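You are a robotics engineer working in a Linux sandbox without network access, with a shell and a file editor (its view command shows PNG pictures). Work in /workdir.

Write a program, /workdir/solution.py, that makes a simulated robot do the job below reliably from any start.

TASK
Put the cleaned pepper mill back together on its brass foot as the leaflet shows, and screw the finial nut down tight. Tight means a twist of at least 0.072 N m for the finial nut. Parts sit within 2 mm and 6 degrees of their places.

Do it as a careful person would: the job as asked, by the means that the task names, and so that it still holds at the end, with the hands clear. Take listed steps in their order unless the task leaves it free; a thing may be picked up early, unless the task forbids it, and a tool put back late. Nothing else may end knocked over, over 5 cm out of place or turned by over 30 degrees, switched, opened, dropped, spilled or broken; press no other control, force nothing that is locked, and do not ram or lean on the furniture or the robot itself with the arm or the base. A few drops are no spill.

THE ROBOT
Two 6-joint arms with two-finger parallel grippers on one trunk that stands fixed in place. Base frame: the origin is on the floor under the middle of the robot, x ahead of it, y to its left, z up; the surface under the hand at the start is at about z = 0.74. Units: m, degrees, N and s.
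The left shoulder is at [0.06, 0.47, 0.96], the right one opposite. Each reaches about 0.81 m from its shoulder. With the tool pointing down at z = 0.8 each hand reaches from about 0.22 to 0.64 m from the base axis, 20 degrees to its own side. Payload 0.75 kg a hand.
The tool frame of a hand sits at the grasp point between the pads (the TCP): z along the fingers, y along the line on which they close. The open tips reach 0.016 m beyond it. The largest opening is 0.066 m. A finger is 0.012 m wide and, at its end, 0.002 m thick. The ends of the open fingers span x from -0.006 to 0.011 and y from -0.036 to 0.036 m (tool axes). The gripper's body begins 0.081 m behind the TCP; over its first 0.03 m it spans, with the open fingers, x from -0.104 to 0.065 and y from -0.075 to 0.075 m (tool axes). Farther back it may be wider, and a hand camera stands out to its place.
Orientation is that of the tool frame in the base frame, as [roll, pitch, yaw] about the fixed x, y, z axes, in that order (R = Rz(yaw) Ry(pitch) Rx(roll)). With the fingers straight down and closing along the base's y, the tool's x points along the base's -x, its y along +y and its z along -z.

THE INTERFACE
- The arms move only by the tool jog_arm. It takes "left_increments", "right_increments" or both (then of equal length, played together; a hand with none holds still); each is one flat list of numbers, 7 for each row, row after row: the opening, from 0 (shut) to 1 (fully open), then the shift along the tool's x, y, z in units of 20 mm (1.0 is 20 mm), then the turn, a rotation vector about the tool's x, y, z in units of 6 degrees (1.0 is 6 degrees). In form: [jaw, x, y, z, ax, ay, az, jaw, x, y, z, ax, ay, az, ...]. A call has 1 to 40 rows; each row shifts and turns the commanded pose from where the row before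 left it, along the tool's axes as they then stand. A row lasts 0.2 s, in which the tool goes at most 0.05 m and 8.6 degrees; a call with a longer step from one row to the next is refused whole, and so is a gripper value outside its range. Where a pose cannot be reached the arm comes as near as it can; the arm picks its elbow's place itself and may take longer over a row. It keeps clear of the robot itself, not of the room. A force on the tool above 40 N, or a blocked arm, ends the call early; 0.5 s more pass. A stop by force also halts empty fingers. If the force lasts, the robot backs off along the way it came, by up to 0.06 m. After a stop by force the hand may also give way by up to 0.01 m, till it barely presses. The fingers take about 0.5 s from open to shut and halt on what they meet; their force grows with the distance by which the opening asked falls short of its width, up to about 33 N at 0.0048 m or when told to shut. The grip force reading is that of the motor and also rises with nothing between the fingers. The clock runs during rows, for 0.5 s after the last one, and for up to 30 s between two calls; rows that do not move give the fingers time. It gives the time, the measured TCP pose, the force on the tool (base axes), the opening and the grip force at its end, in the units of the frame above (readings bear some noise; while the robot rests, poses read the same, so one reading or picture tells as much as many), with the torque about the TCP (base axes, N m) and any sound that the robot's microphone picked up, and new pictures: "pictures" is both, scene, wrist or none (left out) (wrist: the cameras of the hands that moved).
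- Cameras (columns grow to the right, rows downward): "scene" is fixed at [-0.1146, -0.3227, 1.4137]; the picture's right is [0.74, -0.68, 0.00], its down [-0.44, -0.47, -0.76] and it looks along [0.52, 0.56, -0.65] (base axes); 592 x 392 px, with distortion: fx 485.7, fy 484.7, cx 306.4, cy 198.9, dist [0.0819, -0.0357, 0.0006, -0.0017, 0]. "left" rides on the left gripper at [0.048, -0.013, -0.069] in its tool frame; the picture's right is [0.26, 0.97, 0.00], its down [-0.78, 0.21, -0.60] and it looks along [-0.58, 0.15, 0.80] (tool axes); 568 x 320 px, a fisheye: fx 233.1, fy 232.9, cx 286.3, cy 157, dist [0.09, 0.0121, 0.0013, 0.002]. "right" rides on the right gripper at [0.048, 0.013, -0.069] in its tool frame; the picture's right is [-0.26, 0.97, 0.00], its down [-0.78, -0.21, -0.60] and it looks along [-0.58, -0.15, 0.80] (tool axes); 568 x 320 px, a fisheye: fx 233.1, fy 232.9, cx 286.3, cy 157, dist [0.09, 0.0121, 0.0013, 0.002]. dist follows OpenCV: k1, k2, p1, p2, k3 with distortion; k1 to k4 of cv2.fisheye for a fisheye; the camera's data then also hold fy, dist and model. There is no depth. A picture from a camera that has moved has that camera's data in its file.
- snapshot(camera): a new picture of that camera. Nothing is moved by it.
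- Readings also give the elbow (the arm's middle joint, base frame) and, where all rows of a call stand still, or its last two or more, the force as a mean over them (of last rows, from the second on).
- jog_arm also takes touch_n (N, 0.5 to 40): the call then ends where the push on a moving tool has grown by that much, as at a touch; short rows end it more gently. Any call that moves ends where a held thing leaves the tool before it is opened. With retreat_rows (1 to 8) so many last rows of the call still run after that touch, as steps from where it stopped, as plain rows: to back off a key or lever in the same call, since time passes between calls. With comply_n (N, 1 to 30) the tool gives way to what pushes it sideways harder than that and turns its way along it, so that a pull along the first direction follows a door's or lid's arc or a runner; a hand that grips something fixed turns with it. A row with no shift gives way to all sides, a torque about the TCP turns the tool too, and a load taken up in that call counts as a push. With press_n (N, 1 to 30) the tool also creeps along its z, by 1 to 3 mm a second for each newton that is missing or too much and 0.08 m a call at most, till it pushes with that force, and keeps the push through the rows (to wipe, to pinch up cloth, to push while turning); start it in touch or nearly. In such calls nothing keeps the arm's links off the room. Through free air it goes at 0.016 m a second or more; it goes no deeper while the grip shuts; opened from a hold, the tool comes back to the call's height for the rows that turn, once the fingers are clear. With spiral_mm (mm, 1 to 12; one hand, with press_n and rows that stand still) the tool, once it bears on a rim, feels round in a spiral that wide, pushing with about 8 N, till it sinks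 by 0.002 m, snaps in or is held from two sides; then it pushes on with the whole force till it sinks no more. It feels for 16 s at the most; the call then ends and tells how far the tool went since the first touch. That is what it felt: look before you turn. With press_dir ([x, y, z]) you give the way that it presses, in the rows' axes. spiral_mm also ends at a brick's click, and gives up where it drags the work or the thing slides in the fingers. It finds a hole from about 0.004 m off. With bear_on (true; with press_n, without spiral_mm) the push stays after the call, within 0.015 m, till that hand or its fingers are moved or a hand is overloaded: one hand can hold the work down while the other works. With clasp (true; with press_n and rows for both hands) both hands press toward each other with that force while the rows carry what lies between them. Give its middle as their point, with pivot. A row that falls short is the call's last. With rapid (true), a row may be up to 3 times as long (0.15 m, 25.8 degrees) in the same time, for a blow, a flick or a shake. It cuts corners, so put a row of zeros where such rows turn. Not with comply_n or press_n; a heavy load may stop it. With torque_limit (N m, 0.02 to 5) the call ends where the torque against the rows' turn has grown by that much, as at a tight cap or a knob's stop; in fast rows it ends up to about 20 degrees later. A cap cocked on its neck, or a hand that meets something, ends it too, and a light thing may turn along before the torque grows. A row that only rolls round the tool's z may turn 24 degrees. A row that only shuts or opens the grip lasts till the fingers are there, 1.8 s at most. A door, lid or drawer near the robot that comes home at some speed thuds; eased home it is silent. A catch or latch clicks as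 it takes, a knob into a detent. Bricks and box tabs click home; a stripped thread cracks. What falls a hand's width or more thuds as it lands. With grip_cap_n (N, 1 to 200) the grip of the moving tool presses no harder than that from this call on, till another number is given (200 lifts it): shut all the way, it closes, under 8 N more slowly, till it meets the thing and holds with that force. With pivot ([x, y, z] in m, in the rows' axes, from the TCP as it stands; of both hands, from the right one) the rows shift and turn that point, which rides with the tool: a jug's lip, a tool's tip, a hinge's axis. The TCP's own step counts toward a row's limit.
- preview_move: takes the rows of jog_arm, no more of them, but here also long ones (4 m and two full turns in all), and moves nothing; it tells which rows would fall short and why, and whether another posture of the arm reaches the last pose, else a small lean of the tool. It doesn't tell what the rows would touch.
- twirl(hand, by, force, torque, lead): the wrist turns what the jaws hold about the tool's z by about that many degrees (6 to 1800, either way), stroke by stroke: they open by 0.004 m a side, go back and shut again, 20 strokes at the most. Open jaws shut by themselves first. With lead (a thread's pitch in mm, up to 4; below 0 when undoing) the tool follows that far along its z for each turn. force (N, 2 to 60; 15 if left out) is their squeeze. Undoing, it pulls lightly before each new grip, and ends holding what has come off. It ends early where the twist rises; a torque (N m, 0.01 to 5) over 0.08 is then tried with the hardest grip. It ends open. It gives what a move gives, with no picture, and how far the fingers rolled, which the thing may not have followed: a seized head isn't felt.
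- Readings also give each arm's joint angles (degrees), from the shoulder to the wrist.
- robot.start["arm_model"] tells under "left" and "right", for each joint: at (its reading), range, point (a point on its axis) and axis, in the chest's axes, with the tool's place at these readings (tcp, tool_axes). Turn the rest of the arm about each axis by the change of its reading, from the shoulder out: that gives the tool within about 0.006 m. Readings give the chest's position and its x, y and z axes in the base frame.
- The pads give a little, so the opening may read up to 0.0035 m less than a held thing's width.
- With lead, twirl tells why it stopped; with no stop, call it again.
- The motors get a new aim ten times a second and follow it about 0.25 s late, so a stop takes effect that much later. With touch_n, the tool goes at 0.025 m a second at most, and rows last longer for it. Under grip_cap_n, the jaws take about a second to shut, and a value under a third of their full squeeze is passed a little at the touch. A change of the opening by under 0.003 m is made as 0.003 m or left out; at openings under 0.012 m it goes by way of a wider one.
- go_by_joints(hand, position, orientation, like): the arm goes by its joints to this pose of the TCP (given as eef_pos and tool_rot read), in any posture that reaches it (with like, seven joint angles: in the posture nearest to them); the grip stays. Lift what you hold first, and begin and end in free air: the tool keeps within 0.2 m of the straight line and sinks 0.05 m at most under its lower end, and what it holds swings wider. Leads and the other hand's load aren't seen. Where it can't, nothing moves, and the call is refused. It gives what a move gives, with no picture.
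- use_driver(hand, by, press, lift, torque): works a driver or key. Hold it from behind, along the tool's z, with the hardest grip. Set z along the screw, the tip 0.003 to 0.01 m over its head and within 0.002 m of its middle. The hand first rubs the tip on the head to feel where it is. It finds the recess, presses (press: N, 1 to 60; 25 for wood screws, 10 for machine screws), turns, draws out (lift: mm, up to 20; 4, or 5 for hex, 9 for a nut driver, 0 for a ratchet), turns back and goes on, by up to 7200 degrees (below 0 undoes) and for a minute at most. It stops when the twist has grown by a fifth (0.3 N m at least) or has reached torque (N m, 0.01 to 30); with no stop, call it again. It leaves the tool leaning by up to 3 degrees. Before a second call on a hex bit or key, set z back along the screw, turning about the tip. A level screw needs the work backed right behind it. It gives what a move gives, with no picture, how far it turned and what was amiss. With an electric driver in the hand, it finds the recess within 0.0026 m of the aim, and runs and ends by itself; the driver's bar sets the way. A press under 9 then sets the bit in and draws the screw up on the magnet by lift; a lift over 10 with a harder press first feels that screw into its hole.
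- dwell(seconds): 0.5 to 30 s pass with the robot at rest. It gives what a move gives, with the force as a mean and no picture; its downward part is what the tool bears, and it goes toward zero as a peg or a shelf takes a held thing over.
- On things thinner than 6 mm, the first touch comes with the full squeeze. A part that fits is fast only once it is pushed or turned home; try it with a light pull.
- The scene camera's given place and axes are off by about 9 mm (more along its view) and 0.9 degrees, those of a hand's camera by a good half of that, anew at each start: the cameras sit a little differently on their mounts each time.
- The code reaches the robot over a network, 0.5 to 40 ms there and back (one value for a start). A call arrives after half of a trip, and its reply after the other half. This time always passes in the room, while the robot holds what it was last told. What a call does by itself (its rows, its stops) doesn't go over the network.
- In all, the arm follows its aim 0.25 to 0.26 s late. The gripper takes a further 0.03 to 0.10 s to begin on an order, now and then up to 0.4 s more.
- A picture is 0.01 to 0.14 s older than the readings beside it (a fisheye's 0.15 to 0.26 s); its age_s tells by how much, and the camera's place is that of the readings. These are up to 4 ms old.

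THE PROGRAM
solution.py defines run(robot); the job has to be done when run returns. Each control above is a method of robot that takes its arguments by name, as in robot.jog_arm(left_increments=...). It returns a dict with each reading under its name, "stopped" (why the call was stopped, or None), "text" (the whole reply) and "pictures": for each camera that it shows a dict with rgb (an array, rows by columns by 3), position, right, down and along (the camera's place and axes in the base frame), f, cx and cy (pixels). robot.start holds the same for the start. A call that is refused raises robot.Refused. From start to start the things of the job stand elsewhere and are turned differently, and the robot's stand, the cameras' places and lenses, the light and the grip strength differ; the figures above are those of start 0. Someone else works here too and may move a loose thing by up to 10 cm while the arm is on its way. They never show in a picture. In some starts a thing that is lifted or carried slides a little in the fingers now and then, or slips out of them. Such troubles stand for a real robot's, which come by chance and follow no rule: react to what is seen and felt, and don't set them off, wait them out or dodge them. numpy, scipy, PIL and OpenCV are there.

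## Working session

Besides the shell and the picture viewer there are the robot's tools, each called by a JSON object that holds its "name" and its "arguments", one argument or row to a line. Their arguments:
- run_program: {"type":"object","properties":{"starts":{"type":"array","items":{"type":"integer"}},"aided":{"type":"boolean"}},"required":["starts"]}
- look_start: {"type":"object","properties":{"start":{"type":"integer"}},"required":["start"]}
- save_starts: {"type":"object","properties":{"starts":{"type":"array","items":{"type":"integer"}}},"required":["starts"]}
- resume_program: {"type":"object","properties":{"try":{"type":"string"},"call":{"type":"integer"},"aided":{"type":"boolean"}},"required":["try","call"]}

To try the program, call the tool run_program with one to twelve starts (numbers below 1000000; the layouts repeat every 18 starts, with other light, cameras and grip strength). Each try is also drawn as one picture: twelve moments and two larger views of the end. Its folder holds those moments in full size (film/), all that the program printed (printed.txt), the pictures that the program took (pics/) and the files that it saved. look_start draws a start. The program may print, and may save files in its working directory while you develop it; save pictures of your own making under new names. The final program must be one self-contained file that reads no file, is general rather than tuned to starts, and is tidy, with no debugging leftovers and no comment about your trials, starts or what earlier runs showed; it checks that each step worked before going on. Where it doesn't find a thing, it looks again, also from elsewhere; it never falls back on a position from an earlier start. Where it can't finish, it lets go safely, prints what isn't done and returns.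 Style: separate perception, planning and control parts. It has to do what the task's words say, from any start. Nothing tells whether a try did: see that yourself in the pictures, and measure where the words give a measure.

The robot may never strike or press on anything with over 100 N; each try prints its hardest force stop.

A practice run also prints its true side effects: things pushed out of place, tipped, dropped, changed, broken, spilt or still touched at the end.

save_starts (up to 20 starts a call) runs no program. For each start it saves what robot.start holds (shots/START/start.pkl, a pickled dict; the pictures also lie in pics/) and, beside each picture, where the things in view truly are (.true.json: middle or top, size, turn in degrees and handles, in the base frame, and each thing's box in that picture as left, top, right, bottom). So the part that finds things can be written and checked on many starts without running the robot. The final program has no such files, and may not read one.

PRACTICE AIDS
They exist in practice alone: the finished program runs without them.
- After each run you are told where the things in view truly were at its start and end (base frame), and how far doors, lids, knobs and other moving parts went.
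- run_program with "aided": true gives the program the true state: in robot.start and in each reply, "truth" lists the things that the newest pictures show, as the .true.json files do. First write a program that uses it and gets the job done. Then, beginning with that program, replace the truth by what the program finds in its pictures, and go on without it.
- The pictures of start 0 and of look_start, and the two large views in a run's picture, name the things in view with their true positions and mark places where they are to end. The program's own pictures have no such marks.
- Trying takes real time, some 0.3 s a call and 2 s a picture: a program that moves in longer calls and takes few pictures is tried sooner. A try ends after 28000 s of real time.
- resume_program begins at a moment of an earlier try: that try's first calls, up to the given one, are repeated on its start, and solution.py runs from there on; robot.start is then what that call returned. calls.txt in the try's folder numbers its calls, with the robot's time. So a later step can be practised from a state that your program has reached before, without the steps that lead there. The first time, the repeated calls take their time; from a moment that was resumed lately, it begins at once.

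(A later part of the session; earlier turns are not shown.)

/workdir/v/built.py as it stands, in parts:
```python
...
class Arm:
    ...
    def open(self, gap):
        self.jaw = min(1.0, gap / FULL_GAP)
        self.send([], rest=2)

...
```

View /workdir/runs/078_start92/film.png

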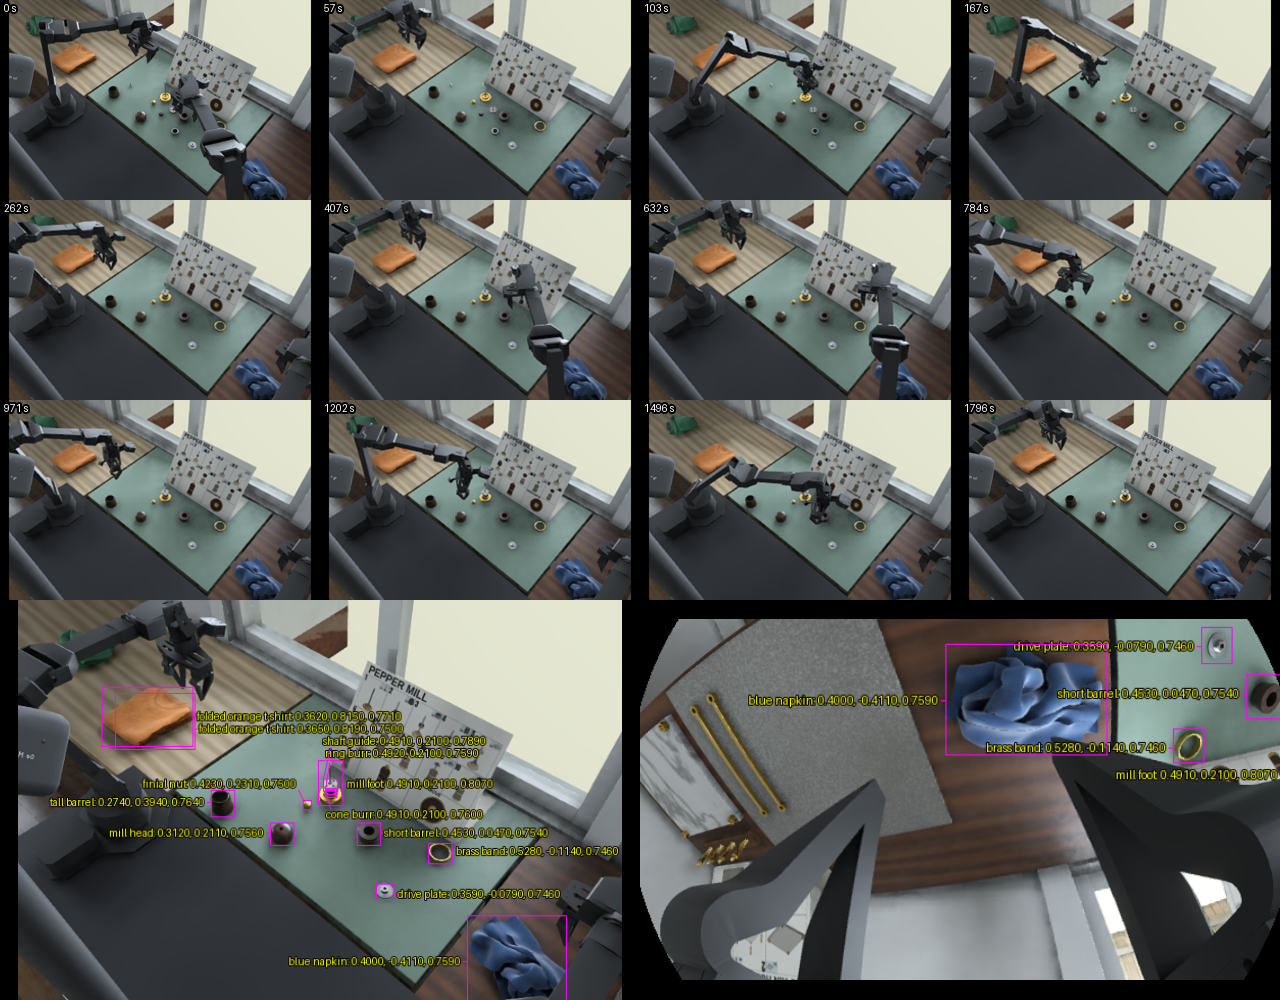

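View /workdir/runs/078_start83/film.png

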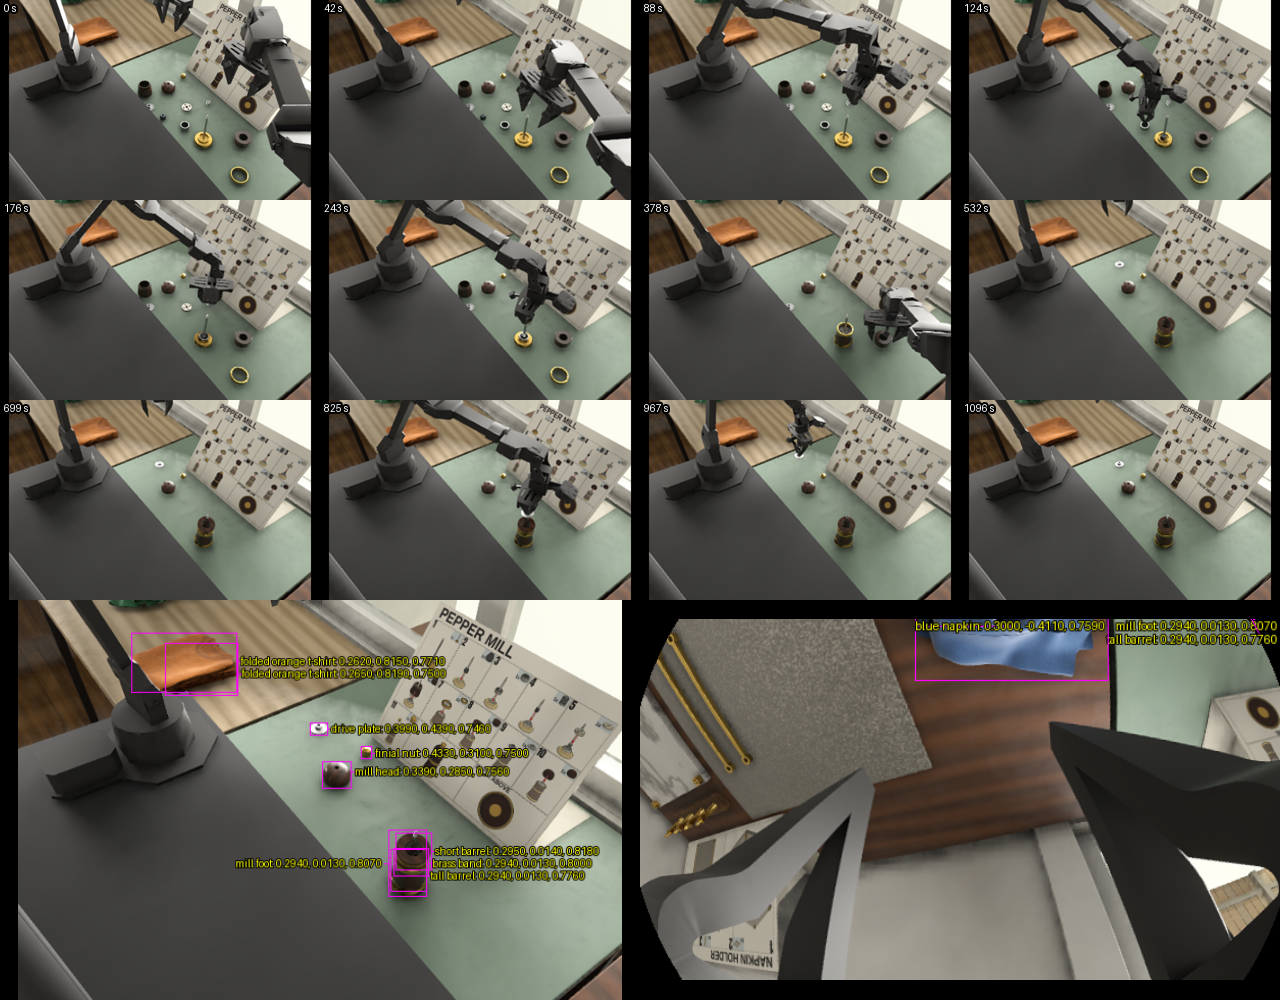

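```bash
cd /workdir; cat src/f_scene.py; ls runs/078_start92 | head; ls runs/078_start92/pics | wc -l; grep -n snapshot runs/078_start92/calls.txt | sed -n 25,90p | cut -c1-100
```

```text
from e_calibration import *
# =====================================================================
# Perception: the scene
# =====================================================================

class Scene:
    """What is known of the table: the mat, the leaflet, the loose parts and the mill as far as it is built."""

    CELL = 5 * MM
    LEAFLET_WIDTH, LEAFLET_HEIGHT, LEAFLET_LEAN = 0.42, 0.265, 0.4

    def __init__(self, models):
        self.calibration = Calibration(models)
        self.marks = {}             # of the parts that stand on the mat; the foot's is the mill's
        self.built = 1              # how many parts sit in their places
        self.held = None
        self.fallen = {}            # how the parts lie that aren't upright
        self.unsure = set()         # parts that may have fallen and haven't been looked at closely since

    def body(self, part):
        return self.fallen.get(part, part)

    def shape(self, part):
        return mill_shape(self.built) if self.body(part) is FOOT else self.body(part).shape

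    def shapes(self, part):
        """The shapes in which a part may turn up."""
        return [body.shape for body in part.lies()] if part in self.unsure else [self.shape(part)]

    def place(self, part):
        if part not in self.marks:
            raise Trouble("the place of the %s isn't known" % part.name)
        return self.marks[part].place

    def stands(self, part):
        """Whether a part is known to be upright."""
        return part not in self.unsure and part not in self.fallen

    def solids(self, part, place, margin=0.0, built=None):
        """Points round the convex pieces of a part; the foot bears the mill, which may be thought further built."""
        body = self.body(part)
        if body is not FOOT:
            return [cylinder(place, body.radius + margin, body.height + margin)]
        pieces = [(piece.radius, piece.seat + piece.height) for piece in PARTS[:built or self.built]]
        return [cylinder(place, radius + margin, height + margin) for radius, height in [(4 * MM, SHAFT_TOP), *pieces]]

    @property
    def loose(self):
        return [part for part in [FOOT] + PARTS[self.built:] if part is not self.held]

    def first_sight(self, pictures):
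        """Name the parts and calibrate the arms from pictures of the whole table."""
        self.name_parts(pictures)
        for tolerance in (12, 4, 2):
            self.calibration.solve(3, tolerance)
        self.drop_ghosts(self.adjust(pictures, 6 * MM))
        self.map_table(pictures)
        for picture in pictures:
            if len(self.marks) < len(PARTS):
                picture.settle()
                self.observe(picture)
        self.adjust(pictures, 3 * MM)

    def name_parts(self, pictures):
        """Mark each part where the pictures best agree that it is, the surest part first."""
        shapes = [(part, part.shape) for part in PARTS]
        finds = [(picture, *match) for picture in pictures for match in identify(picture, picture.blobs(), shapes)]
        while finds:
            groups = [[other for other in finds if other[2] is part and norm(other[3].place - fit.place) < 0.04]
                      for _, _, part, fit in finds]
            group = max(groups, key=lambda group: sum(find[1] for find in group))
            part, mark = group[0][2], Mark(np.median([find[3].place for find in group], axis=0))
            self.marks[part] = mark
            for picture, _, _, fit in group:
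                self.calibration.add(picture, fit, mark)
            finds = [find for find in finds if find[2] is not part and norm(find[3].place - mark.place) > part.radius]

    def adjust(self, pictures, reach):
        """Calibrate anew from fits of all marked parts in all pictures; gives these fits as (part, fit)."""
        fits = []
        self.calibration.sightings.clear()
        for picture in pictures:
            picture.settle()
            fits += self.measure(picture, reach).items()
        self.calibration.solve()
        return fits

    def drop_ghosts(self, fits):
        """Forget the marks that most pictures don't bear out, and those that lie on a surer part."""
        marks, self.marks = self.marks, {}
        for part, mark in marks.items():
            absent = [fit.absent for other, fit in fits if other is part and fit.share > 0.7]
            taken = any(norm(mark.place - self.place(other)) < other.radius for other in self.marks)
            if not taken and sum(absent) <= len(absent) / 2:
                self.marks[part] = mark

    def measure(self, picture, reach):
        """Fit the parts that should be in a picture; the good fits serve the calibration."""
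        fits = {part: locate(picture, self.shape(part), mark.place, reach) for part, mark in self.marks.items()
                if picture.pixel_size(mark.place) < 2 * MM}
        for part, fit in fits.items():
            self.learn(picture, part, fit)
        return fits

    def learn(self, picture, part, fit):
        if fit.good and self.stands(part):
            self.calibration.add(picture, fit, self.marks[part])

    def observe(self, picture):
        """Take in a picture: refine the calibration and follow parts that have been moved or were missing."""
        fits = self.measure(picture, 4 * MM)
        standing = {part: mark.place for part, mark in self.marks.items() if not (part in fits and fits[part].absent)}
        seen = {part: fit.place for part, fit in fits.items() if fit.good and part not in self.unsure}
        rest = picture.without(solid for part, place in (standing | seen).items() if part not in self.unsure
                               for solid in self.solids(part, place, (1.5 if part in seen else 4) * MM, self.built + 1))
        shapes = [(part, shape) for part in self.loose if part not in seen for shape in self.shapes(part)]
        for score, part, fit in identify(rest, rest.blobs(), shapes):
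            doubtful = part in standing and (part not in self.unsure or norm(fit.place - standing[part]) > 0.04)
            if fit.share > 0.8 and self.margin(fit.place) > 6 * MM and score > (4 if doubtful else 0.5):
                self.renew(part, fit.place, fit.shape)
                self.learn(picture, part, fit)
        self.calibration.solve(1)
        picture.settle()

    def verify(self, picture, part):
        """Fit a part that should be close by, and follow it if it has been shifted."""
        fit = relocate(picture, self.shape(part), self.place(part))
        if fit.absent:
            del self.marks[part]
        elif fit.good and norm(fit.place - self.place(part)) > 4 * MM:
            self.renew(part, fit.place, fit.shape)
            self.learn(picture, part, fit)
        return fit

    def judge(self, pictures, part):
        """Settle how a part lies from pictures of it."""
        for picture in pictures:
            picture.settle()
        rating, body, place = find_lie(pictures, part, self.place(part))
        if rating < 0.5:
            self.lose(part)
            raise Trouble("the %s is not where it seemed to be" % part.name)
        self.renew(part, place, body)
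        self.unsure.discard(part)

    def renew(self, part, place=None, shape=None):
        """A part has been touched or moved, so older sightings no longer tell where it is."""
        self.marks[part] = Mark(at_height(self.place(part) if place is None else place, TABLE))
        self.fallen.pop(part, None)
        if isinstance(shape, Fallen):
            self.fallen[part] = shape

    def lose(self, part):
        """A part is nowhere that is known, and may lie any way."""
        self.marks.pop(part, None)
        self.fallen.pop(part, None)
        self.doubt(part)

    def doubt(self, part):
        if part is not FOOT or self.built == 1 and self.held in (None, FOOT):
            self.unsure.add(part)

    def map_table(self, pictures):
        """Find the mat's extent and the leaflet, which hides an oblong of it."""
        self.xs, self.ys = (np.arange(low - 0.05, high + 0.05, self.CELL) for low, high in WORK_AREA.T)
        cells = grid(self.xs, self.ys, [TABLE])
        views, hits = np.zeros((2, len(cells)))
        for picture in pictures:
            picture.settle()
            shown = picture.shows(cells)
            views, hits = views + shown, hits + shown * sample(picture.mat.astype(np.float32), picture.project(cells))
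        mat = (hits > 0.2 * views + 0.3).reshape(len(self.xs), -1).astype(np.float32)
        half = round(self.LEAFLET_WIDTH / 2 / self.CELL)
        pattern = np.ones((21, 2 * half + 11), np.float32)
        pattern[10:, 5:-5] = -1
        row, column = np.unravel_index(cv2.filter2D(mat - 0.4, -1, pattern).argmax(), mat.shape)
        self.leaflet = np.array([self.xs[row], self.ys[column]])        # middle of its front edge
        whole = cv2.morphologyEx(mat.astype(np.uint8), cv2.MORPH_CLOSE, np.ones((19, 19), np.uint8), borderValue=0)
        self.margins = cv2.distanceTransform(whole, cv2.DIST_L2, 5) * self.CELL

    def margin(self, point):
        """How far a point lies inside the mat."""
        return self.margins[np.abs(self.xs - point[0]).argmin(), np.abs(self.ys - point[1]).argmin()]
calls.txt
film
film.png
pics
printed.txt
solution.py
534
69:69 86.3 s snapshot
87:87 112.0 s snapshot
91:91 117.7 s snapshot
93:93 119.4 s snapshot
101:101 127.2 s snapshot
106:106 134.6 s snapshot
108:108 136.1 s snapshot
123:123 155.9 s snapshot
127:127 160.9 s snapshot
129:129 162.6 s snapshot
138:138 171.5 s snapshot
143:143 179.1 s snapshot
145:145 180.3 s snapshot
162:162 202.3 s snapshot
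166:166 207.7 s snapshot
168:168 209.4 s snapshot
174:174 215.4 s snapshot
179:179 222.7 s snapshot
181:181 224.2 s snapshot
201:201 248.8 s snapshot
205:205 254.0 s snapshot
207:207 255.7 s snapshot
212:212 262.4 s snapshot
216:216 266.1 s snapshot
220:220 271.1 s snapshot
224:224 276.4 s snapshot
228:228 282.4 s snapshot
232:232 291.1 s snapshot
236:236 299.4 s snapshot
240:240 304.6 s snapshot
244:244 312.6 s snapshot
248:248 320.7 s snapshot
252:252 326.3 s snapshot
256:256 331.1 s snapshot
260:260 339.0 s snapshot
264:264 346.0 s snapshot
268:268 353.9 s snapshot
273:273 366.0 s snapshot
277:277 372.9 s snapshot
281:281 379.4 s snapshot
285:285 385.2 s snapshot
289:289 390.1 s snapshot
293:293 395.5 s snapshot
300:300 409.7 s snapshot
304:304 415.1 s snapshot
308:308 419.9 s snapshot
312:312 424.6 s snapshot
316:316 430.6 s snapshot
320:320 435.3 s snapshot
324:324 440.1 s snapshot
331:331 450.4 s snapshot
335:335 457.3 s snapshot
339:339 467.7 s snapshot
344:344 472.4 s snapshot
348:348 476.1 s snapshot
352:352 484.2 s snapshot
356:356 489.9 s snapshot
360:360 495.3 s snapshot
364:364 500.1 s snapshot
368:368 507.1 s snapshot
372:372 513.6 s snapshot
376:376 518.6 s snapshot
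380:380 524.3 s snapshot
384:384 530.0 s snapshot
388:388 534.8 s snapshot
392:392 541.4 s snapshot
```

```bash
cd /workdir; cat src/d_measure.py src/b_parts.py; cat dev/wrap.py dev/res.py
```

```text
from c_pictures import *
# =====================================================================
# Perception: finding and measuring parts
# =====================================================================

@dataclass
class Fit:
    """How well a shape at a place explains a picture."""

    shape: object
    place: np.ndarray       # middle of the shape's underside
    strength: float         # mean strength of its edges
    length: float           # of the edges in view, in pixels
    share: float            # of the edges that are in view
    height: float           # mean height of the edges that were seen, over `place`
    light: float            # brightness along the edges, which are fainter in shadow

    @property
    def good(self):
        return self.strength > 0.55 and self.share > 0.7

    @property
    def absent(self):
        return self.strength < 0.003 * min(self.light, 100) and self.share > 0.7


class Outline:
    """The contours of a shape near a place, to be laid over a picture."""

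    def __init__(self, picture, shape, place):
        self.picture, self.pixel = picture, picture.pixel_size(place + UP * shape.height / 2)
        self.spacing = max(1.5 * self.pixel, shape.radius / 10)
        points, directions = shape.contours(picture.eye - place, self.spacing)
        pixels, shown = picture.project(points + place), picture.shows(points + place)
        hull = cv2.convexHull(pixels.astype(np.float32))
        normals = picture.normals(points[shown] + place, directions[shown])
        self.points, self.share = points[shown] + place, shown.mean()
        self.outward = normals * np.sign(((pixels[shown] - pixels.mean(0)) * normals).sum(1))[:, None]
        self.outermost = np.array([cv2.pointPolygonTest(hull, tuple(pixel), True) for pixel in pixels[shown]]) < 0.8

    def edges(self, shifts, blur=0.6, every=1):
        return self.picture.edge_strength(self.points[::every] + shifts[:, None], self.outward[::every], blur)

    def rate(self, shifts, rough=False, by_colour=False):
        """How well the contours fit at each shift; by_colour: it also counts that all parts are redder than the mat."""
        every = 1 + rough * (len(self.points) // 70)
        rating = self.edges(shifts, 1.0 if rough else 0.6, every).mean(1)
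        if by_colour and self.outermost.any():
            pixels = self.picture.project(self.points[self.outermost][::every] + shifts[:, None])
            outward = self.outward[self.outermost][::every]
            inside, outside = (sample(self.picture.redness, pixels + step * outward) for step in (-1.5, 1.5))
            rating = rating + 0.3 * np.clip((inside - outside) / 0.08, -1, 1).mean(1)
        return rating


def best_shift(outlines, reach, axes=np.eye(2, 3), by_colour=False):
    """The one shift along the given axes at which some outlines fit best, and their mean rating there."""
    def rate(shifts, rough=False):
        return np.mean([outline.rate(shifts @ axes, rough, by_colour) for outline in outlines], axis=0)

    pixel = outlines[0].pixel
    shifts = grid(*[np.linspace(-reach, reach, 2 * math.ceil(reach / pixel / 1.5) + 1)] * len(axes))
    shift, rating = climb(rate, shifts[rate(shifts, rough=True).argmax()], 0.7 * pixel)
    return shift @ axes, rating


def locate(picture, shape, guess, reach, axes=np.eye(2, 3)):
    """Fit a shape to a picture, shifting it from a guess along the given axes."""
    outline = Outline(picture, shape, guess)
    if len(outline.points) < 12:
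        return Fit(shape, guess, 0.0, 0.0, 0.0, 0.0, 0.0)
    shift, strength = best_shift([outline], reach, axes, by_colour=isinstance(shape, Fallen))
    height = np.average(outline.points[:, 2] - guess[2], weights=outline.edges(shift[None])[0] + 1e-6)
    share = outline.share * picture.shows(outline.points + shift).mean()
    length = len(outline.points) * outline.spacing / outline.pixel
    light = np.median(sample(picture.rgb, picture.project(outline.points + shift)))
    return Fit(shape, guess + shift, strength, length, share, height, light)


def relocate(picture, shape, guess):
    """Like locate, for a thing that should be near the guess but may have been shifted by about its radius."""
    near, far = (locate(picture, shape, guess, reach) for reach in (6 * MM, 8 * MM + 0.8 * shape.radius))
    return far if far.good and far.strength > 1.15 * near.strength else near


def locate_held(picture, shape, guess):
    """Like locate, for a thing between the fingers, which may have slid down in them."""
    slid = locate(picture, shape, guess, 5 * MM, picture.tool[1].T)
    return slid if (guess - slid.place)[2] > 1.8 * MM else locate(picture, shape, guess, 3 * MM)


def locate_on_shaft(picture, place, part):
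    """Fit a part along the shaft, on which the parts before it sit; the fit's place is that of its underside."""
    *below, outline = mill_shape(PARTS.index(part) + 1).outlines
    place, shape = locate(picture, Shape(below, [outline]), place, 4 * MM).place, Shape([outline], below)
    fits = [locate(picture, shape, place + UP * lift, 4 * MM, UP[None])
            for lift in np.arange(0, SHAFT_TOP + 4 * MM - part.seat, 6 * MM)]
    best = max(fits, key=lambda fit: fit.strength * (1.15 if fit is fits[0] else 1))
    return replace(best, place=best.place + UP * part.seat)


def identify(picture, blobs, shapes):
    """Match blobs to (part, shape) by colour, size and edges; gives (score, part, fit), each part and place once."""
    matches = []
    for blob, (part, shape) in itertools.product(blobs, shapes):
        size = math.log(blob.radius / np.clip(blob.radius, shape.slimmest + 3 * MM, shape.radius + 3 * MM)) / 0.25
        tint = min(norm((blob.colour - colour) / spread) for colour, spread in map(MATERIALS.get, shape.materials))
        oddness = tint ** 2 + size ** 2
        guess = at_height(picture.on_plane(blob.pixel, TABLE + shape.height / 2), TABLE)
        if oddness < 20 and picture.pixel_size(guess) < 1.8 * MM:
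            fit = locate(picture, shape, guess, 4 * MM + max(shape.radius, shape.height - shape.radius) / 4)
            if fit.good:
                matches.append(((fit.strength - 0.45) * 10 * (fit.length / 100) ** 0.3 - 0.2 * oddness, part, fit))
    chosen = []
    for score, part, fit in sorted(matches, key=lambda match: -match[0]):
        if score > 0 and all(part is not other and norm(fit.place - found.place) > part.radius + other.radius - 5 * MM
                             for _, other, found in chosen):
            chosen.append((score, part, fit))
    return chosen


def find_lie(pictures, part, guess):
    """How several pictures show a part to lie near a guess: gives a rating, the part or a Fallen, and its place."""
    def rate(body, guess, reach):
        outlines = [Outline(picture, body.shape, guess) for picture in pictures]
        outlines = [outline for outline in outlines if outline.share > 0.3]
        shift, rating = best_shift(outlines, reach, by_colour=True) if outlines else (0, 0)
        return rating + 0.1 * (body is not part and not body.inverted), body, guess + shift

    best = max((rate(body, guess, 6 * MM + part.radius / 3) for body in part.lies()), key=lambda lie: lie[0])
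    _, body, place = best
    if body is part or body.inverted:
        return best
    turned = [Fallen(part, body.tilt, body.heading + turn * DEG) for turn in range(-9, 10, 3)]
    return max((rate(body, place, 2 * MM) for body in turned), key=lambda lie: lie[0])


def find_mount(pictures):
    """Shift a hand's camera in its model till the fingers lie where these pictures show them."""
    along = np.concatenate([np.linspace(a, b, count) for (a, b), count in zip(FINGER_EDGES, (6, 10, 12))])
    directions = np.repeat(np.diff(FINGER_EDGES, axis=1)[:, 0], (6, 10, 12), axis=0)
    edges = []
    for picture in pictures:
        for side in (-1, 1):
            points = picture.finger(along, side)
            outward = -side * picture.normals(points, picture.finger(along + directions, side) - points)
            edges.append((picture, points, outward))

    def contrast(shifts):
        total = 0
        for picture, points, outward in edges:
            green = picture.tones @ np.float32([-1, 2.2, -1])
            pixels = picture.project(points - (shifts @ picture.tool[1].T)[:, None])
            step = sample(green, pixels - 2 * outward) - sample(green, pixels + 2 * outward)
            total = total + np.clip(step, -0.3, 0.4).mean(1)
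        return total

    def sharpness(shifts):
        return sum(picture.edge_strength(points - (shifts @ picture.tool[1].T)[:, None], outward).mean(1)
                   for picture, points, outward in edges) / len(edges)

    shifts = grid(np.arange(-12, 13, 1.2), np.arange(-12, 13, 1.2), np.arange(-16, 17, 2.5)) * MM
    shift, _ = climb(contrast, shifts[contrast(shifts).argmax()], np.array([0.6, 0.6, 1.2]) * MM, 2)
    return climb(sharpness, shift, np.array([0.3, 0.3, 0.5]) * MM)
from a_geometry import *
# =====================================================================
# The parts of the mill
# =====================================================================

class Shape:
    """Solids of revolution on one axis, each given by its outline (radius, height), counterclockwise.

    screens: further solids, which only hide
    """

    CELL = 0.1 * MM

    def __init__(self, outlines, screens=(), materials=()):
        self.outlines, self.materials = outlines, materials
        self.radius, self.height = np.concatenate([*outlines, *screens]).max(0)
        self.slimmest = self.radius         # half its least width from above
        solid = np.zeros((int(self.height / self.CELL) + 8, int(self.radius / self.CELL) + 8), np.uint8)
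        for outline in [*outlines, *screens]:
            cv2.fillPoly(solid, [np.round(outline / self.CELL).astype(np.int32)], 1)
        self.solid = cv2.erode(solid, np.ones((7, 7), np.uint8)) > 0

    def hides(self, points, eye):
        """Which points, in the shape's axes, it hides from an eye."""
        reach = min(math.hypot(self.height, 2 * self.radius), 0.12)
        sight = (eye - points) / np.linalg.norm(eye - points, axis=1, keepdims=True)
        path = points[:, None] + sight[:, None] * np.arange(0.5 * MM, reach, 1.2 * MM)[:, None]
        rows = (path[..., 2] / self.CELL).astype(int)
        columns = (np.hypot(path[..., 0], path[..., 1]) / self.CELL).astype(int)
        inside = (rows >= 0) & (rows < self.solid.shape[0]) & (columns < self.solid.shape[1])
        return (self.solid[rows * inside, columns * inside] & inside).any(1)

    def contours(self, eye, spacing):
        """Points and directions of the rims and outlines that an eye sees."""
        away, heading = math.hypot(eye[0], eye[1]), math.atan2(eye[1], eye[0])
        points, directions = [], []
        for outline in self.outlines:
            sides = np.roll(outline, -1, 0) - outline
            normals = np.c_[sides[:, 1], -sides[:, 0]] / np.linalg.norm(sides, axis=1, keepdims=True)
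            for (r, z), side, normal, before in zip(outline, sides, normals, np.roll(normals, 1, 0)):
                angles = np.linspace(0, 2 * math.pi, int(2 * math.pi * r / spacing), endpoint=False)
                faces = [n[0] * (away * np.cos(angles - heading) - r) + n[1] * (eye[2] - z) > 0
                         for n in (normal, before)]
                angles = angles[faces[0] | faces[1] if normal @ before < 0.6 else faces[0] ^ faces[1]]
                points.append(np.c_[r * np.cos(angles), r * np.sin(angles), np.full(len(angles), z)])
                directions.append(np.c_[-np.sin(angles), np.cos(angles), np.zeros(len(angles))])
                graze = normal[0] * r - normal[1] * (eye[2] - z)
                if normal[0] > 0 and abs(graze) < normal[0] * away:
                    count = max(1, round(norm(side) * away / norm(eye) / spacing))
                    along = (r, z) + side * ((np.arange(count) + 0.5) / count)[:, None]
                    for angle in heading + math.acos(graze / (normal[0] * away)) * np.array([-1, 1]):
                        spread = np.array([[math.cos(angle), math.sin(angle), 0], [0, 0, 1]])
                        points.append(along @ spread)
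                        directions.append(np.tile(side @ spread / norm(side), (count, 1)))
        points, directions = np.concatenate(points), np.concatenate(directions)
        seen = ~self.hides(points, eye)
        return points[seen], directions[seen]


class Part:
    """A part of the mill, standing upright. The numbers are given in mm and degrees.

    seat: height of its underside over the table in the finished mill
    grip: height of the fingers' ends over its underside when it is held
    width: the gripper's reading then
    waist: the height at which it is best gripped when it has fallen over
    tilts: at which it can lie then
    keyed: its hole is square like the shaft
    two_sided: it is the same both ways up
    """

    def __init__(self, name, material, seat, grip, width, waist, tilts, outline, keyed=False, two_sided=False):
        self.name, self.material, self.tilts, self.keyed, self.two_sided = name, material, tilts, keyed, two_sided
        self.seat, self.grip, self.width, self.waist = seat * MM, np.array([0, 0, grip * MM]), width * MM, waist * MM
        self.outline = np.array(outline, float) * MM
        self.shape = Shape([self.outline], materials={material})
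        self.radius, self.height = self.shape.radius, self.shape.height
        self.lowest_grip, self.thinnest = self.grip[2], self.width

    def span(self, direction):
        return self.width

    def lies(self):
        """All the ways in which the part may rest on the table."""
        headings = range(0, 180 if self.two_sided else 360, 15)
        return [self] + [Fallen(self, tilt * DEG, heading * DEG) for tilt in self.tilts
                         for heading in (headings if tilt < 180 else [0])]


class Fallen:
    """A part that lies on the table, tipped by `tilt` toward `heading`; it serves as its own shape.

    Its place is the point of the table under its middle, and `grip` leads from there to its waist.
    """

    def __init__(self, part, tilt, heading):
        self.part, self.tilt, self.heading, self.shape = part, tilt, heading, self
        self.name, self.materials = part.name, part.shape.materials
        self.upright = FOOT_AND_SHAFT if part is FOOT else part.shape
        self.axes = rot_z(heading) @ rot_y(tilt)
        radii, heights = np.concatenate(self.upright.outlines).T
        levels = heights * math.cos(tilt) + np.outer([-1, 1], radii * math.sin(tilt))
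        self.base = at_height(-self.axes[:, 2] * part.height / 2, -levels.min())
        self.grip = self.base + self.axes[:, 2] * part.waist
        self.width = part.width if part is FOOT else 2 * radii[np.abs(heights - part.waist) < 8 * MM].max()
        self.height, self.radius = np.ptp(levels), math.hypot(part.radius, part.height / 2 * math.sin(tilt))
        self.inverted = tilt > 170 * DEG
        self.slimmest = part.radius if self.inverted else min(part.radius, part.height / 2)
        self.lowest_grip = max(self.grip[2] - 8 * MM, 2 * MM)
        self.thinnest = min(self.width, 2 * self.slimmest - 6 * MM)

    def span(self, direction):
        """The width that it takes up along a level direction."""
        radii, heights = np.concatenate(self.upright.outlines).T
        along = self.axes[:, 2] @ direction
        return 2 * (np.abs((heights - self.part.height / 2) * along) + radii * math.sqrt(max(0, 1 - along ** 2))).max()

    def contours(self, eye, spacing):
        points, directions = self.upright.contours((eye - self.base) @ self.axes, spacing)
        return self.base + points @ self.axes.T, directions @ self.axes.T


# How a material's logarithmic colour differs from the mat's (red over green, green over blue, light), and its spread.
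MATERIALS = {"brass": ((0.14, 0.25, -0.25), (0.07, 0.11, 0.25)),
             "wood": ((0.2, 0.03, -0.8), (0.07, 0.04, 0.25)),
             "dark": ((0.025, -0.03, -0.53), (0.03, 0.03, 0.17)),
             "bright": ((0.085, -0.07, -0.03), (0.035, 0.03, 0.23))}

# In the leaflet's order.
PARTS = [
    Part("mill foot", "brass", 0, 98, 6, 85, [103],
         [(0, 0), (30, 0), (31.3, 7.5), (29, 12), (19, 12), (19, 17), (16.5, 17), (16.5, 12), (0, 12)]),
    Part("cone burr", "dark", 12, 5, 21.2, 5.5, [90, 110, 180],
         [(3.6, 0), (11, 0), (10.4, 8), (7.5, 17), (3.6, 17)], keyed=True),
    Part("ring burr", "dark", 12, 4.5, 31.1, 6.6, [90],
         [(12.5, 0), (15.7, 0), (15.7, 13.4), (12.5, 13.4)], two_sided=True),
    Part("spring", "bright", 29, 5, 12.7, 7.6, [90],
         [(5.4, 0), (6.8, 0), (6.8, 15.3), (5.4, 15.3)], two_sided=True),
    Part("shaft guide", "bright", 45, 2.5, 36.1, 3.9, [90],
         [(4.6, 0), (18.5, 0), (18.5, 7.7), (4.6, 7.7)], two_sided=True),
    Part("tall barrel", "wood", 12, 35, 50.4, 18, [96, 180],
         [(19.4, 0), (27.7, 0), (28.1, 10.7), (25.9, 21.3), (24.6, 31.7), (25.3, 41.5), (23, 41.7),
          (23, 47.4), (19.4, 47.4)]),
    Part("brass band", "brass", 54, 3.5, 52.7, 5.6, [90],
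         [(23, 0), (26.3, 0), (26.3, 11.3), (23, 11.3)], two_sided=True),
    Part("short barrel", "wood", 60.5, 13, 54, 21, [84, 180],
         [(13.7, 0), (22.6, 0), (22.6, 4.3), (25.1, 4.3), (24.9, 16), (27, 22.5), (26.9, 28.8), (13.7, 28.8)]),
    Part("drive plate", "bright", 90, 5, 16.7, 1, [180],
         [(3.6, 0), (19.5, 0), (19.5, 2), (8.7, 2), (8.8, 11.3), (3.6, 11.3)], keyed=True),
    Part("mill head", "wood", 91, 4.5, 55.3, 6, [180],
         [(4.5, 12), (10, 12), (10, 1), (21, 1), (21, 0), (26.8, 0), (28.4, 4), (27.1, 18), (22.3, 26.4),
          (13, 31), (4.5, 31.5)]),
    Part("finial nut", "brass", 123, 7, 21, 12, [86],
         [(0, 8), (2.6, 8), (2.6, 0), (8.6, 0), (8.6, 2.3), (6.5, 4.5), (10.7, 7.3), (10.7, 16), (4.3, 20), (0, 20)]),
]
FOOT, NUT = PARTS[0], PARTS[-1]
SHAFT_SQUARE, SHAFT_TOP = 121 * MM, 134 * MM        # heights at which the square shaft and its threaded tip end
NUT_RESTS, PITCH = 128 * MM, 0.8 * MM               # the nut's height before its thread takes, and its way per turn
NUT_TURNS = (NUT_RESTS - NUT.seat) / PITCH
TIGHT = 0.072                                       # N m
SHAFT_OUTLINE = np.array([(0, 12), (3.5, 12), (3.5, 121), (2.5, 122), (2.5, 134), (0, 134)]) * MM
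FOOT_AND_SHAFT = Shape([FOOT.outline, SHAFT_OUTLINE])


@functools.cache
def mill_shape(count):
    """The mill with its first `count` parts in place."""
    parts = PARTS[:count]
    return Shape([part.outline + [0, part.seat] for part in parts], materials={part.material for part in parts})
"""development wrapper: logs calls, pictures and truth around the real program"""
import sys,pickle,traceback,glob,os,json;sys.path[:0]=['/workdir/dev']
import numpy as np
np.set_printoptions(precision=1,suppress=True,linewidth=200)
SKIP={'run','call','go','insist','_send','_picture','g','<lambda>','<module>','follow','move','send','picture','main','<listcomp>','resume','f'}
class Counted:
    def __init__(s,r,n=0): s.r=r;s.n=n;s.start=r.start;s.Refused=r.Refused
    def __getattr__(s,k):
        def f(**a): s.n+=1;return getattr(s.r,k)(**a)
        return f
def dump(G,job,robot,name):
    class P(pickle.Pickler):
        def persistent_id(s,o):
            if isinstance(o,G['Part']): return o.name
            if o is robot: return 'robot'
    P(open('state_%s_%d.pkl'%(name.replace(' ',''),robot.n),'wb')).dump(job)
def load(G,robot,path):
    class U(pickle.Unpickler):
        def persistent_load(s,i): return robot if i=='robot' else [p for p in G['PARTS'] if p.name==i][0]
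    return U(open(path,'rb')).load()
cur={}
def install(G,robot):
    LOG=[];Arm=G['Arm'];Job=G['Job'];cur['log']=LOG
    def where():
        return '/'.join(f.name for f in traceback.extract_stack()[:-2] if f.filename=='prog.py' and f.name not in SKIP)
    send=Arm.send;picture=Arm.picture;init=Job.__init__
    def _init(s,*a): init(s,*a);cur['job']=s
    def _send(s,*a,**k):
        try: return send(s,*a,**k)
        finally:
            j=cur['job'];r=s.reply
            LOG.append(dict(k='move',w=where(),h=s.hand,t=r['time'],n=robot.n,aim=s.aim,q=s.q,gap=s.gap,pose=s.pose,f=r[s.hand+'_ft_force'],mf=r.get(s.hand+'_mean force'),tq=r[s.hand+'_ft_torque'],built=j.scene.built,held=j.scene.held and j.scene.held.name,spot=j.hold and j.hold.spot))
            x=[l[:110] for l in r['text'].split('\n') if not l.startswith(('time','left_','right_','chest','left joints','right joints','stops so far'))]
            if x: print('  ! %.0f'%r['time'],where(),x)
    def _picture(s):
        got={}
        class R:
            def snapshot(_,**k): got.update(robot.snapshot(**k));return got
        s.robot=R()
        try: p=picture(s)
        finally: s.robot=robot
        j=cur['job'];d=dict(got['pictures'][s.hand]);d['rgb']=G['cv2'].imencode('.png',d['rgb'])[1]
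        tr={t['name']:t for t in got.get('truth',[])}
        LOG.append(dict(k='pic',w=where(),h=s.hand,t=s.reply['time'],n=robot.n,q=s.q,gap=s.gap,data=d,truth=tr,model=(s.model.mount_at,s.model.mount_axes,s.model.errors),built=j.scene.built,held=j.scene.held and j.scene.held.name,spot=j.hold and j.hold.spot,marks={p.name:m.place for p,m in j.scene.marks.items()},fallen={p.name:(f.tilt,f.heading) for p,f in j.scene.fallen.items()},note=cur.get('note')))
        return p
    Arm.send=_send;Arm.picture=_picture;Job.__init__=_init
    side=open('trace.txt','w')
    def now(): return max(A.reply['time'] for A in cur['job'].arms.values())
    def _print(*a):
        t=' '.join(map(str,a));print('%.0f'%now(),t,file=side,flush=True)
        if not t.startswith(('turns','#')): print('%.0f'%now(),t,flush=True)
    G['print']=_print
    def trace(name,save=False):
        f=getattr(Job,name)
        def g(s,*a,**k):
            d=[x.name if hasattr(x,'name') else '%s yaw %.0f tilt %.0f room %.0f at %s'%(x.hand,*np.degrees(G['yaw_and_tilt'](x.axes)),x.room*1e3,np.round(x.point[:2]*100)) for x in a if hasattr(x,'name') or hasattr(x,'room')]
            if save: dump(G,s,robot,name+str(s.scene.built))
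            else: _print('#',name,*d)
            return f(s,*a,**k)
        setattr(Job,name,g)
    for n in ('take','set_down','align','take_off','examine'):
        if hasattr(Job,n): trace(n)
    for n in ('fit','tighten','recover','place_foot'):
        if hasattr(Job,n): trace(n,True)
    return LOG
def go(path,robot,main=None,state=None):
    import types;m=types.ModuleType('prog');sys.modules['prog']=m;G=m.__dict__
    src=open(path).read();open('prog.py','w').write(src)
    robot=Counted(robot,int(state[:-4].split('_')[-1]) if state else 0)
    exec(compile(src,'prog.py','exec'),G);LOG=install(G,robot)
    try:
        if state: cur['job']=load(G,robot,state);main(G,cur['job'])
        elif main: main(G,robot)
        else: G['run'](robot)
    except Exception as e: print('ENDED',repr(e),[(f.name,f.lineno) for f in traceback.extract_tb(e.__traceback__)[-4:]])
    finally:
        pickle.dump(LOG,open('log.pkl','wb'));print('calls',robot.n)
import sys,glob
run,state,mod=sys.argv[1:4]
f=sorted(glob.glob(f'/workdir/runs/{run}/state_{state}_*.pkl'),key=lambda f:int(f[:-4].split('_')[-1]))[int(sys.argv[4]) if len(sys.argv)>4 else 0]
open('/workdir/solution.py','w').write(f"import sys;sys.path.insert(0,'/workdir/dev')\nimport wrap,{mod}\ndef run(robot): wrap.go('/workdir/v/built.py',robot,{mod}.main,'{f}')\n")
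print(run,'call',f[:-4].split('_')[-1])
```

```bash
cd /workdir; cat src/c_pictures.py; ls runs/078_start92/pics | sed -n 95,125p; cat dev/mont.py; cat runs/078_start92/pics/$(ls runs/078_start92/pics | grep json | sed -n 55p)
```

```text
from b_parts import *
# =====================================================================
# Perception: pictures and what can be measured in one
# =====================================================================

WORK_AREA = np.array([[0.17, -0.40], [0.70, 0.58]])     # where on the table things are looked for
FINGER_END = 0.016                                      # tool z of the fingers' ends

# A finger in tool axes (mm, y from its pad outward): three edges that a hand's camera sees, and its hull.
FINGER_EDGES = np.array([[(1.4, 0, 15.2), (7.2, 0, 15.2)], [(9.8, 3.2, 12.3), (13.9, 12.0, -8.2)],
                         [(-10.3, 2.7, -11.9), (-1.6, 0.2, 12.2)]]) * MM
FINGER_HULL = np.array([(-0.6, 0, 15.2), (9.1, 0, 15.2), (9.2, 2, 15.2), (15.1, 14.5, -14), (19, 23, -30),
                        (20, 45, -45), (12, 75, -60), (-30, 60, -75), (-30, 7, -62), (-18.3, 4.9, -34),
                        (24, 7, -50)]) * MM


def grid(*spans):
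    return np.stack(np.meshgrid(*spans, indexing="ij"), -1).reshape(-1, len(spans))


def circle(count):
    angles = np.linspace(0, 2 * math.pi, count, endpoint=False)
    return np.c_[np.cos(angles), np.sin(angles)]


def cylinder(place, radius, height):
    rims = [np.c_[radius * circle(int(radius / MM) + 1), np.full(int(radius / MM) + 1, z)]
            for z in np.linspace(0, height, int(height / 0.012) + 2)]
    return np.concatenate(rims + [rims[-1] * [0.5, 0.5, 1]]) + place


def sample(image, pixels):
    """The image's values at pixels of any shape; zero outside it."""
    flat = pixels.reshape(-1, 2).astype(np.float32)
    padded = np.resize(flat, (len(flat) // 512 + 1, 512, 2))
    values = cv2.remap(image, padded, None, cv2.INTER_CUBIC)
    return values.reshape(-1, *image.shape[2:])[:len(flat)].reshape(*pixels.shape[:-1], *image.shape[2:])


def climb(score, start, steps, rounds=4):
    """The nearest peak of a score that rates many parameter vectors at once; the steps halve each round."""
    best, moves = np.array(start, float), grid(*[[0, -1, 1]] * len(start)) * steps
    for _ in range(rounds):
        for _ in range(8):
            values = score(best + moves)
            best = best + moves[values.argmax()]
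            if values.argmax() == 0:
                break
        moves = moves / 2
    return best, float(values.max())


@dataclass
class Blob:
    pixel: np.ndarray
    pixels: float           # radius in the picture
    radius: float
    colour: np.ndarray      # as in MATERIALS


class Picture:
    """A picture of a hand's fisheye camera, with the readings of the arm that carries it."""

    def __init__(self, data, model, q, gap):
        self.rgb, self.model, self.q, self.gap = data["rgb"], model, q, gap
        self.focal, self.middle = np.array([data["f"], data["fy"]]), np.array([data["cx"], data["cy"]])
        self.bend = np.r_[np.asarray(data["dist"])[::-1], 1.0]
        self.edge_maps = {}
        self.settle()

    def settle(self):
        """Take the camera's place from the arm's model as it now stands."""
        self.eye, self.axes = self.model.camera(self.q)
        self.tool = self.model.tool(self.q)

    def project(self, points):
        local = (points - self.eye) @ self.axes
        spread = np.hypot(local[..., 0], local[..., 1]) + 1e-12
        angle = np.arctan2(spread, local[..., 2])
        scale = angle * np.polyval(self.bend, angle ** 2) / spread
        return local[..., :2] * scale[..., None] * self.focal + self.middle

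    def rays(self, pixels):
        """Lines of sight in the camera's axes."""
        flat = (pixels - self.middle) / self.focal
        spread = np.hypot(flat[..., 0], flat[..., 1]) + 1e-12
        angles = np.linspace(0, 1.6, 800)
        angle = np.interp(spread, angles * np.polyval(self.bend, angles ** 2), angles)
        return np.concatenate([flat * (np.sin(angle) / spread)[..., None], np.cos(angle)[..., None]], -1)

    def on_plane(self, pixels, z):
        rays = self.rays(pixels) @ self.axes.T
        return self.eye + rays * ((z - self.eye[2]) / np.minimum(rays[..., 2], -1e-3))[..., None]

    def pixel_size(self, point):
        return norm(point - self.eye) / self.focal[0]

    def from_tool(self, points):
        return self.tool[0] + points @ self.tool[1].T

    def finger(self, points, side):
        return self.from_tool((points + [0, self.gap / 2, 0]) * [1, side, 1])

    def blank(self, mask, points):
        cv2.fillConvexPoly(mask, cv2.convexHull(self.project(points).round().astype(np.int32)), 0)

    def clear(self):
        """Mask of the pixels that show neither a finger nor the lens's rim."""
        mask = np.zeros(self.rgb.shape[:2], np.uint8)
        cv2.circle(mask, tuple(int(v) for v in self.middle), int(1.2 * self.focal[0]), 1, -1)
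        for side in (-1, 1):
            self.blank(mask, self.finger(FINGER_HULL, side))
        return cv2.erode(mask, np.ones((5, 5), np.uint8), borderValue=0)

    def without(self, things):
        """This picture less the pixels behind some convex things, each given by points round it."""
        rest = copy.copy(self)
        rest.clear = self.clear.copy()
        for points in things:
            if ((points - self.eye) @ self.axes[:, 2] > 0).all():
                self.blank(rest.clear, points)
        return rest

    def shows(self, points):
        columns, rows = np.moveaxis(self.project(points).round().astype(int), -1, 0)
        return self.clear[rows.clip(0, self.clear.shape[0] - 1), columns.clip(0, self.clear.shape[1] - 1)] > 0

    def edge_map(self, blur):
        """The colour gradient's outer product (xx, xy, yy) at each pixel."""
        if blur not in self.edge_maps:
            smooth = cv2.GaussianBlur(self.rgb.astype(np.float32), (0, 0), blur)
            dx, dy = (cv2.Scharr(smooth, -1, *order, scale=1 / 32) for order in ((1, 0), (0, 1)))
            self.edge_maps[blur] = np.dstack([(dx * dx).mean(2), (dx * dy).mean(2), (dy * dy).mean(2)])
        return self.edge_maps[blur]

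    def normals(self, points, directions):
        along = self.project(points + directions * 1e-4) - self.project(points)
        return along[..., ::-1] * [1, -1] / (np.linalg.norm(along, axis=-1, keepdims=True) + 1e-12)

    def edge_strength(self, points, normals, blur=0.6):
        """How plainly an edge with the given normal shows at each point: about 0 for none, 1 for a clear one."""
        xx, xy, yy = np.moveaxis(sample(self.edge_map(blur), self.project(points)), -1, 0)
        across = xx * normals[:, 0] ** 2 + 2 * xy * normals[:, 0] * normals[:, 1] + yy * normals[:, 1] ** 2
        across = np.sqrt(np.maximum(2 * across - xx - yy, 0))
        return np.log1p(across / 6) / 1.5

    def tones(self):
        return np.log(cv2.GaussianBlur(self.rgb.astype(np.float32), (0, 0), 1.0) + 10)

    def redness(self):
        return self.tones[..., 0] - self.tones[..., 1]

    def table(self):
        """For each pixel, the point of the table at which it looks."""
        rows, columns = self.rgb.shape[:2]
        return self.on_plane(grid(range(rows), range(columns))[:, ::-1], TABLE).reshape(rows, columns, 3)

    def mat(self):
        """Mask of the bare mat: wide, even areas that are green or, in glare, fade from green to white."""
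        near = ((self.table[..., :2] > WORK_AREA[0] - 0.05) & (self.table[..., :2] < WORK_AREA[1] + 0.05)).all(2)
        near &= self.clear > 0
        over_red, over_blue, light = -self.redness, self.tones @ [0, 1, -1], self.tones[..., 1]
        green = near & (over_red + over_blue > 0.13) & (over_red > -0.03) & (over_blue > 0.03) & (light > 4)
        if green.sum() < 500:
            return green
        green = near & (over_red > np.median(over_red[green]) - 0.08) & (over_blue > 0.03) & (light > 4)
        slope = np.sqrt(self.edge_map(1.2)[..., 0] + self.edge_map(1.2)[..., 2])
        even = (slope < 1.5 + 2.5 * np.median(slope[green])) & (green | near & (light > 5.45) & (over_red > -0.02))
        count, labels = cv2.connectedComponents(even.astype(np.uint8), connectivity=4)
        areas = np.linalg.norm(self.table - self.eye, axis=2) ** 2 / self.focal[0] ** 2
        total, greens = (np.bincount(labels[mask], areas[mask], count) for mask in (even, even & green))
        return ((total > 0.05 ** 2) & (greens > 0.15 * total))[labels] & even

    def blobs(self):
        """The patches that stand out from the bare mat."""
        inside = ((self.table[..., :2] > WORK_AREA[0]) & (self.table[..., :2] < WORK_AREA[1])).all(2)
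        depth = cv2.distanceTransform((~self.mat & (self.clear > 0)).astype(np.uint8), cv2.DIST_L2, 5)
        depth = cv2.GaussianBlur(depth, (0, 0), 1.0)
        peaks = np.argwhere(inside & (depth > 3) & (depth >= cv2.dilate(depth, np.ones((7, 7)))))
        disc = grid(*[np.linspace(-1, 1, 17)] * 2)
        found = []
        for row, column in sorted(peaks, key=lambda peak: -depth[tuple(peak)]):
            pixel, radius = np.array([column, row], float), depth[row, column]
            ring = pixel + (1.35 * radius + 5) * circle(32)
            on_mat = sample(self.mat.astype(np.float32), ring) > 0.5
            if on_mat.mean() > 0.35 and all(norm(pixel - blob.pixel) > blob.pixels for blob in found):
                red, green, blue = (sample(self.tones, pixel + radius * disc[np.hypot(*disc.T) <= 1]).mean(0)
                                    - np.median(sample(self.tones, ring[on_mat]), axis=0))
                size = radius * self.pixel_size(self.on_plane(pixel, TABLE + 0.01))
                found.append(Blob(pixel, radius, size, np.array([red - green, green - blue, green])))
        return found
1088_left.json
1088_left.png
1093_left.json
1093_left.png
1097_left.json
1097_left.png
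109_left.json
109_left.png
1102_left.json
1102_left.png
1106_left.json
1106_left.png
1110_left.json
1110_left.png
1114_left.json
1114_left.png
1118_left.json
1118_left.png
111_left.json
111_left.png
1122_left.json
1122_left.png
1126_left.json
1126_left.png
1130_left.json
1130_left.png
1134_left.json
1134_left.png
1138_left.json
1138_left.png
1142_left.json
import cv2,numpy as np,sys
def mont(ims,cols,out,scale=1,labels=None):
    ims=[cv2.imread(i) if isinstance(i,str) else i for i in ims]
    ims=[cv2.resize(i,None,fx=scale,fy=scale,interpolation=cv2.INTER_CUBIC) if scale!=1 else i.copy() for i in ims]
    H=max(i.shape[0] for i in ims);W=max(i.shape[1] for i in ims)
    ims=[cv2.copyMakeBorder(i,0,H-i.shape[0],0,W-i.shape[1],0) for i in ims]
    if labels:
        for i,l in zip(ims,labels): cv2.putText(i,str(l),(3,14),0,0.45,(0,255,255),1)
    while len(ims)%cols: ims.append(np.zeros_like(ims[0]))
    cv2.imwrite(out,np.vstack([np.hstack(ims[r:r+cols]) for r in range(0,len(ims),cols)]))
if __name__=='__main__':
    import os
    mont(sys.argv[4:],int(sys.argv[2]),sys.argv[1],float(sys.argv[3]),[os.path.basename(a) for a in sys.argv[4:]])
{"position": [0.364, 0.3714, 0.9198], "right": [0.0734, 0.9936, -0.086], "down": [0.7967, -0.0066, 0.6044], "along": [0.5999, -0.1128, -0.792], "f": 233.1, "cx": 286.3, "cy": 157.0, "fy": 232.9, "dist": [0.09, 0.0121, 0.0013, 0.002], "model": "fisheye", "age_s": 0.219}
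```

```bash
cd /workdir; python - <<'E'
import glob,cv2,numpy as np
fs=sorted(glob.glob('runs/078_start92/pics/*.png'))
print(len(fs)); 
calls=[l.split() for l in open('runs/078_start92/calls.txt') if 'snapshot' in l]
print(len(calls))
off=len(fs)-len(calls)
idx=[i for i,c in enumerate(calls) if 207<=int(c[0])<=256]
ims=[]
for i in idx[:12]:
    im=cv2.imread(fs[i+off]);cv2.putText(im,fs[i+off][-14:]+' c'+calls[i][0],(5,15),0,0.5,(0,255,255),1);ims.append(im)
cv2.imwrite('v/m.png',np.vstack([np.hstack(ims[i:i+3]) for i in range(0,12,3)]))
fs=sorted(glob.glob('runs/078_start83/pics/*.png'))
calls=[l.split() for l in open('runs/078_start83/calls.txt') if 'snapshot' in l]
off=len(fs)-len(calls)
idx=[i for i,c in enumerate(calls) if 375<=float(c[1])]
ims=[]
for i in idx[:12]:
    im=cv2.imread(fs[i+off]);cv2.putText(im,fs[i+off][-14:]+' c'+calls[i][0]+' t'+calls[i][1],(5,15),0,0.5,(0,255,255),1);ims.append(im)
cv2.imwrite('v/m2.png',np.vstack([np.hstack(ims[i:i+3]) for i in range(0,12,3)]))
E
head -30 runs/078_start83/calls.txt | cut -c1-200
```

```text
267
264
1 0.7 s go_by_joints
2 2.6 s jog_arm
3 3.4 s go_by_joints
4 6.3 s jog_arm
5 8.8 s jog_arm
6 8.8 s snapshot
7 10.4 s jog_arm
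8 10.4 s snapshot
9 12.1 s jog_arm
10 12.1 s snapshot
11 16.0 s jog_arm
12 16.1 s snapshot
13 20.0 s jog_arm
14 20.0 s snapshot
15 22.3 s jog_arm
16 22.3 s snapshot
17 24.2 s jog_arm
18 24.2 s snapshot
19 28.0 s jog_arm
20 28.0 s snapshot
21 29.1 s jog_arm
22 29.1 s snapshot
23 30.2 s jog_arm
24 30.2 s snapshot
25 31.4 s jog_arm
26 31.4 s snapshot
27 35.6 s jog_arm
28 38.5 s jog_arm
29 38.5 s snapshot
30 40.4 s jog_arm
```

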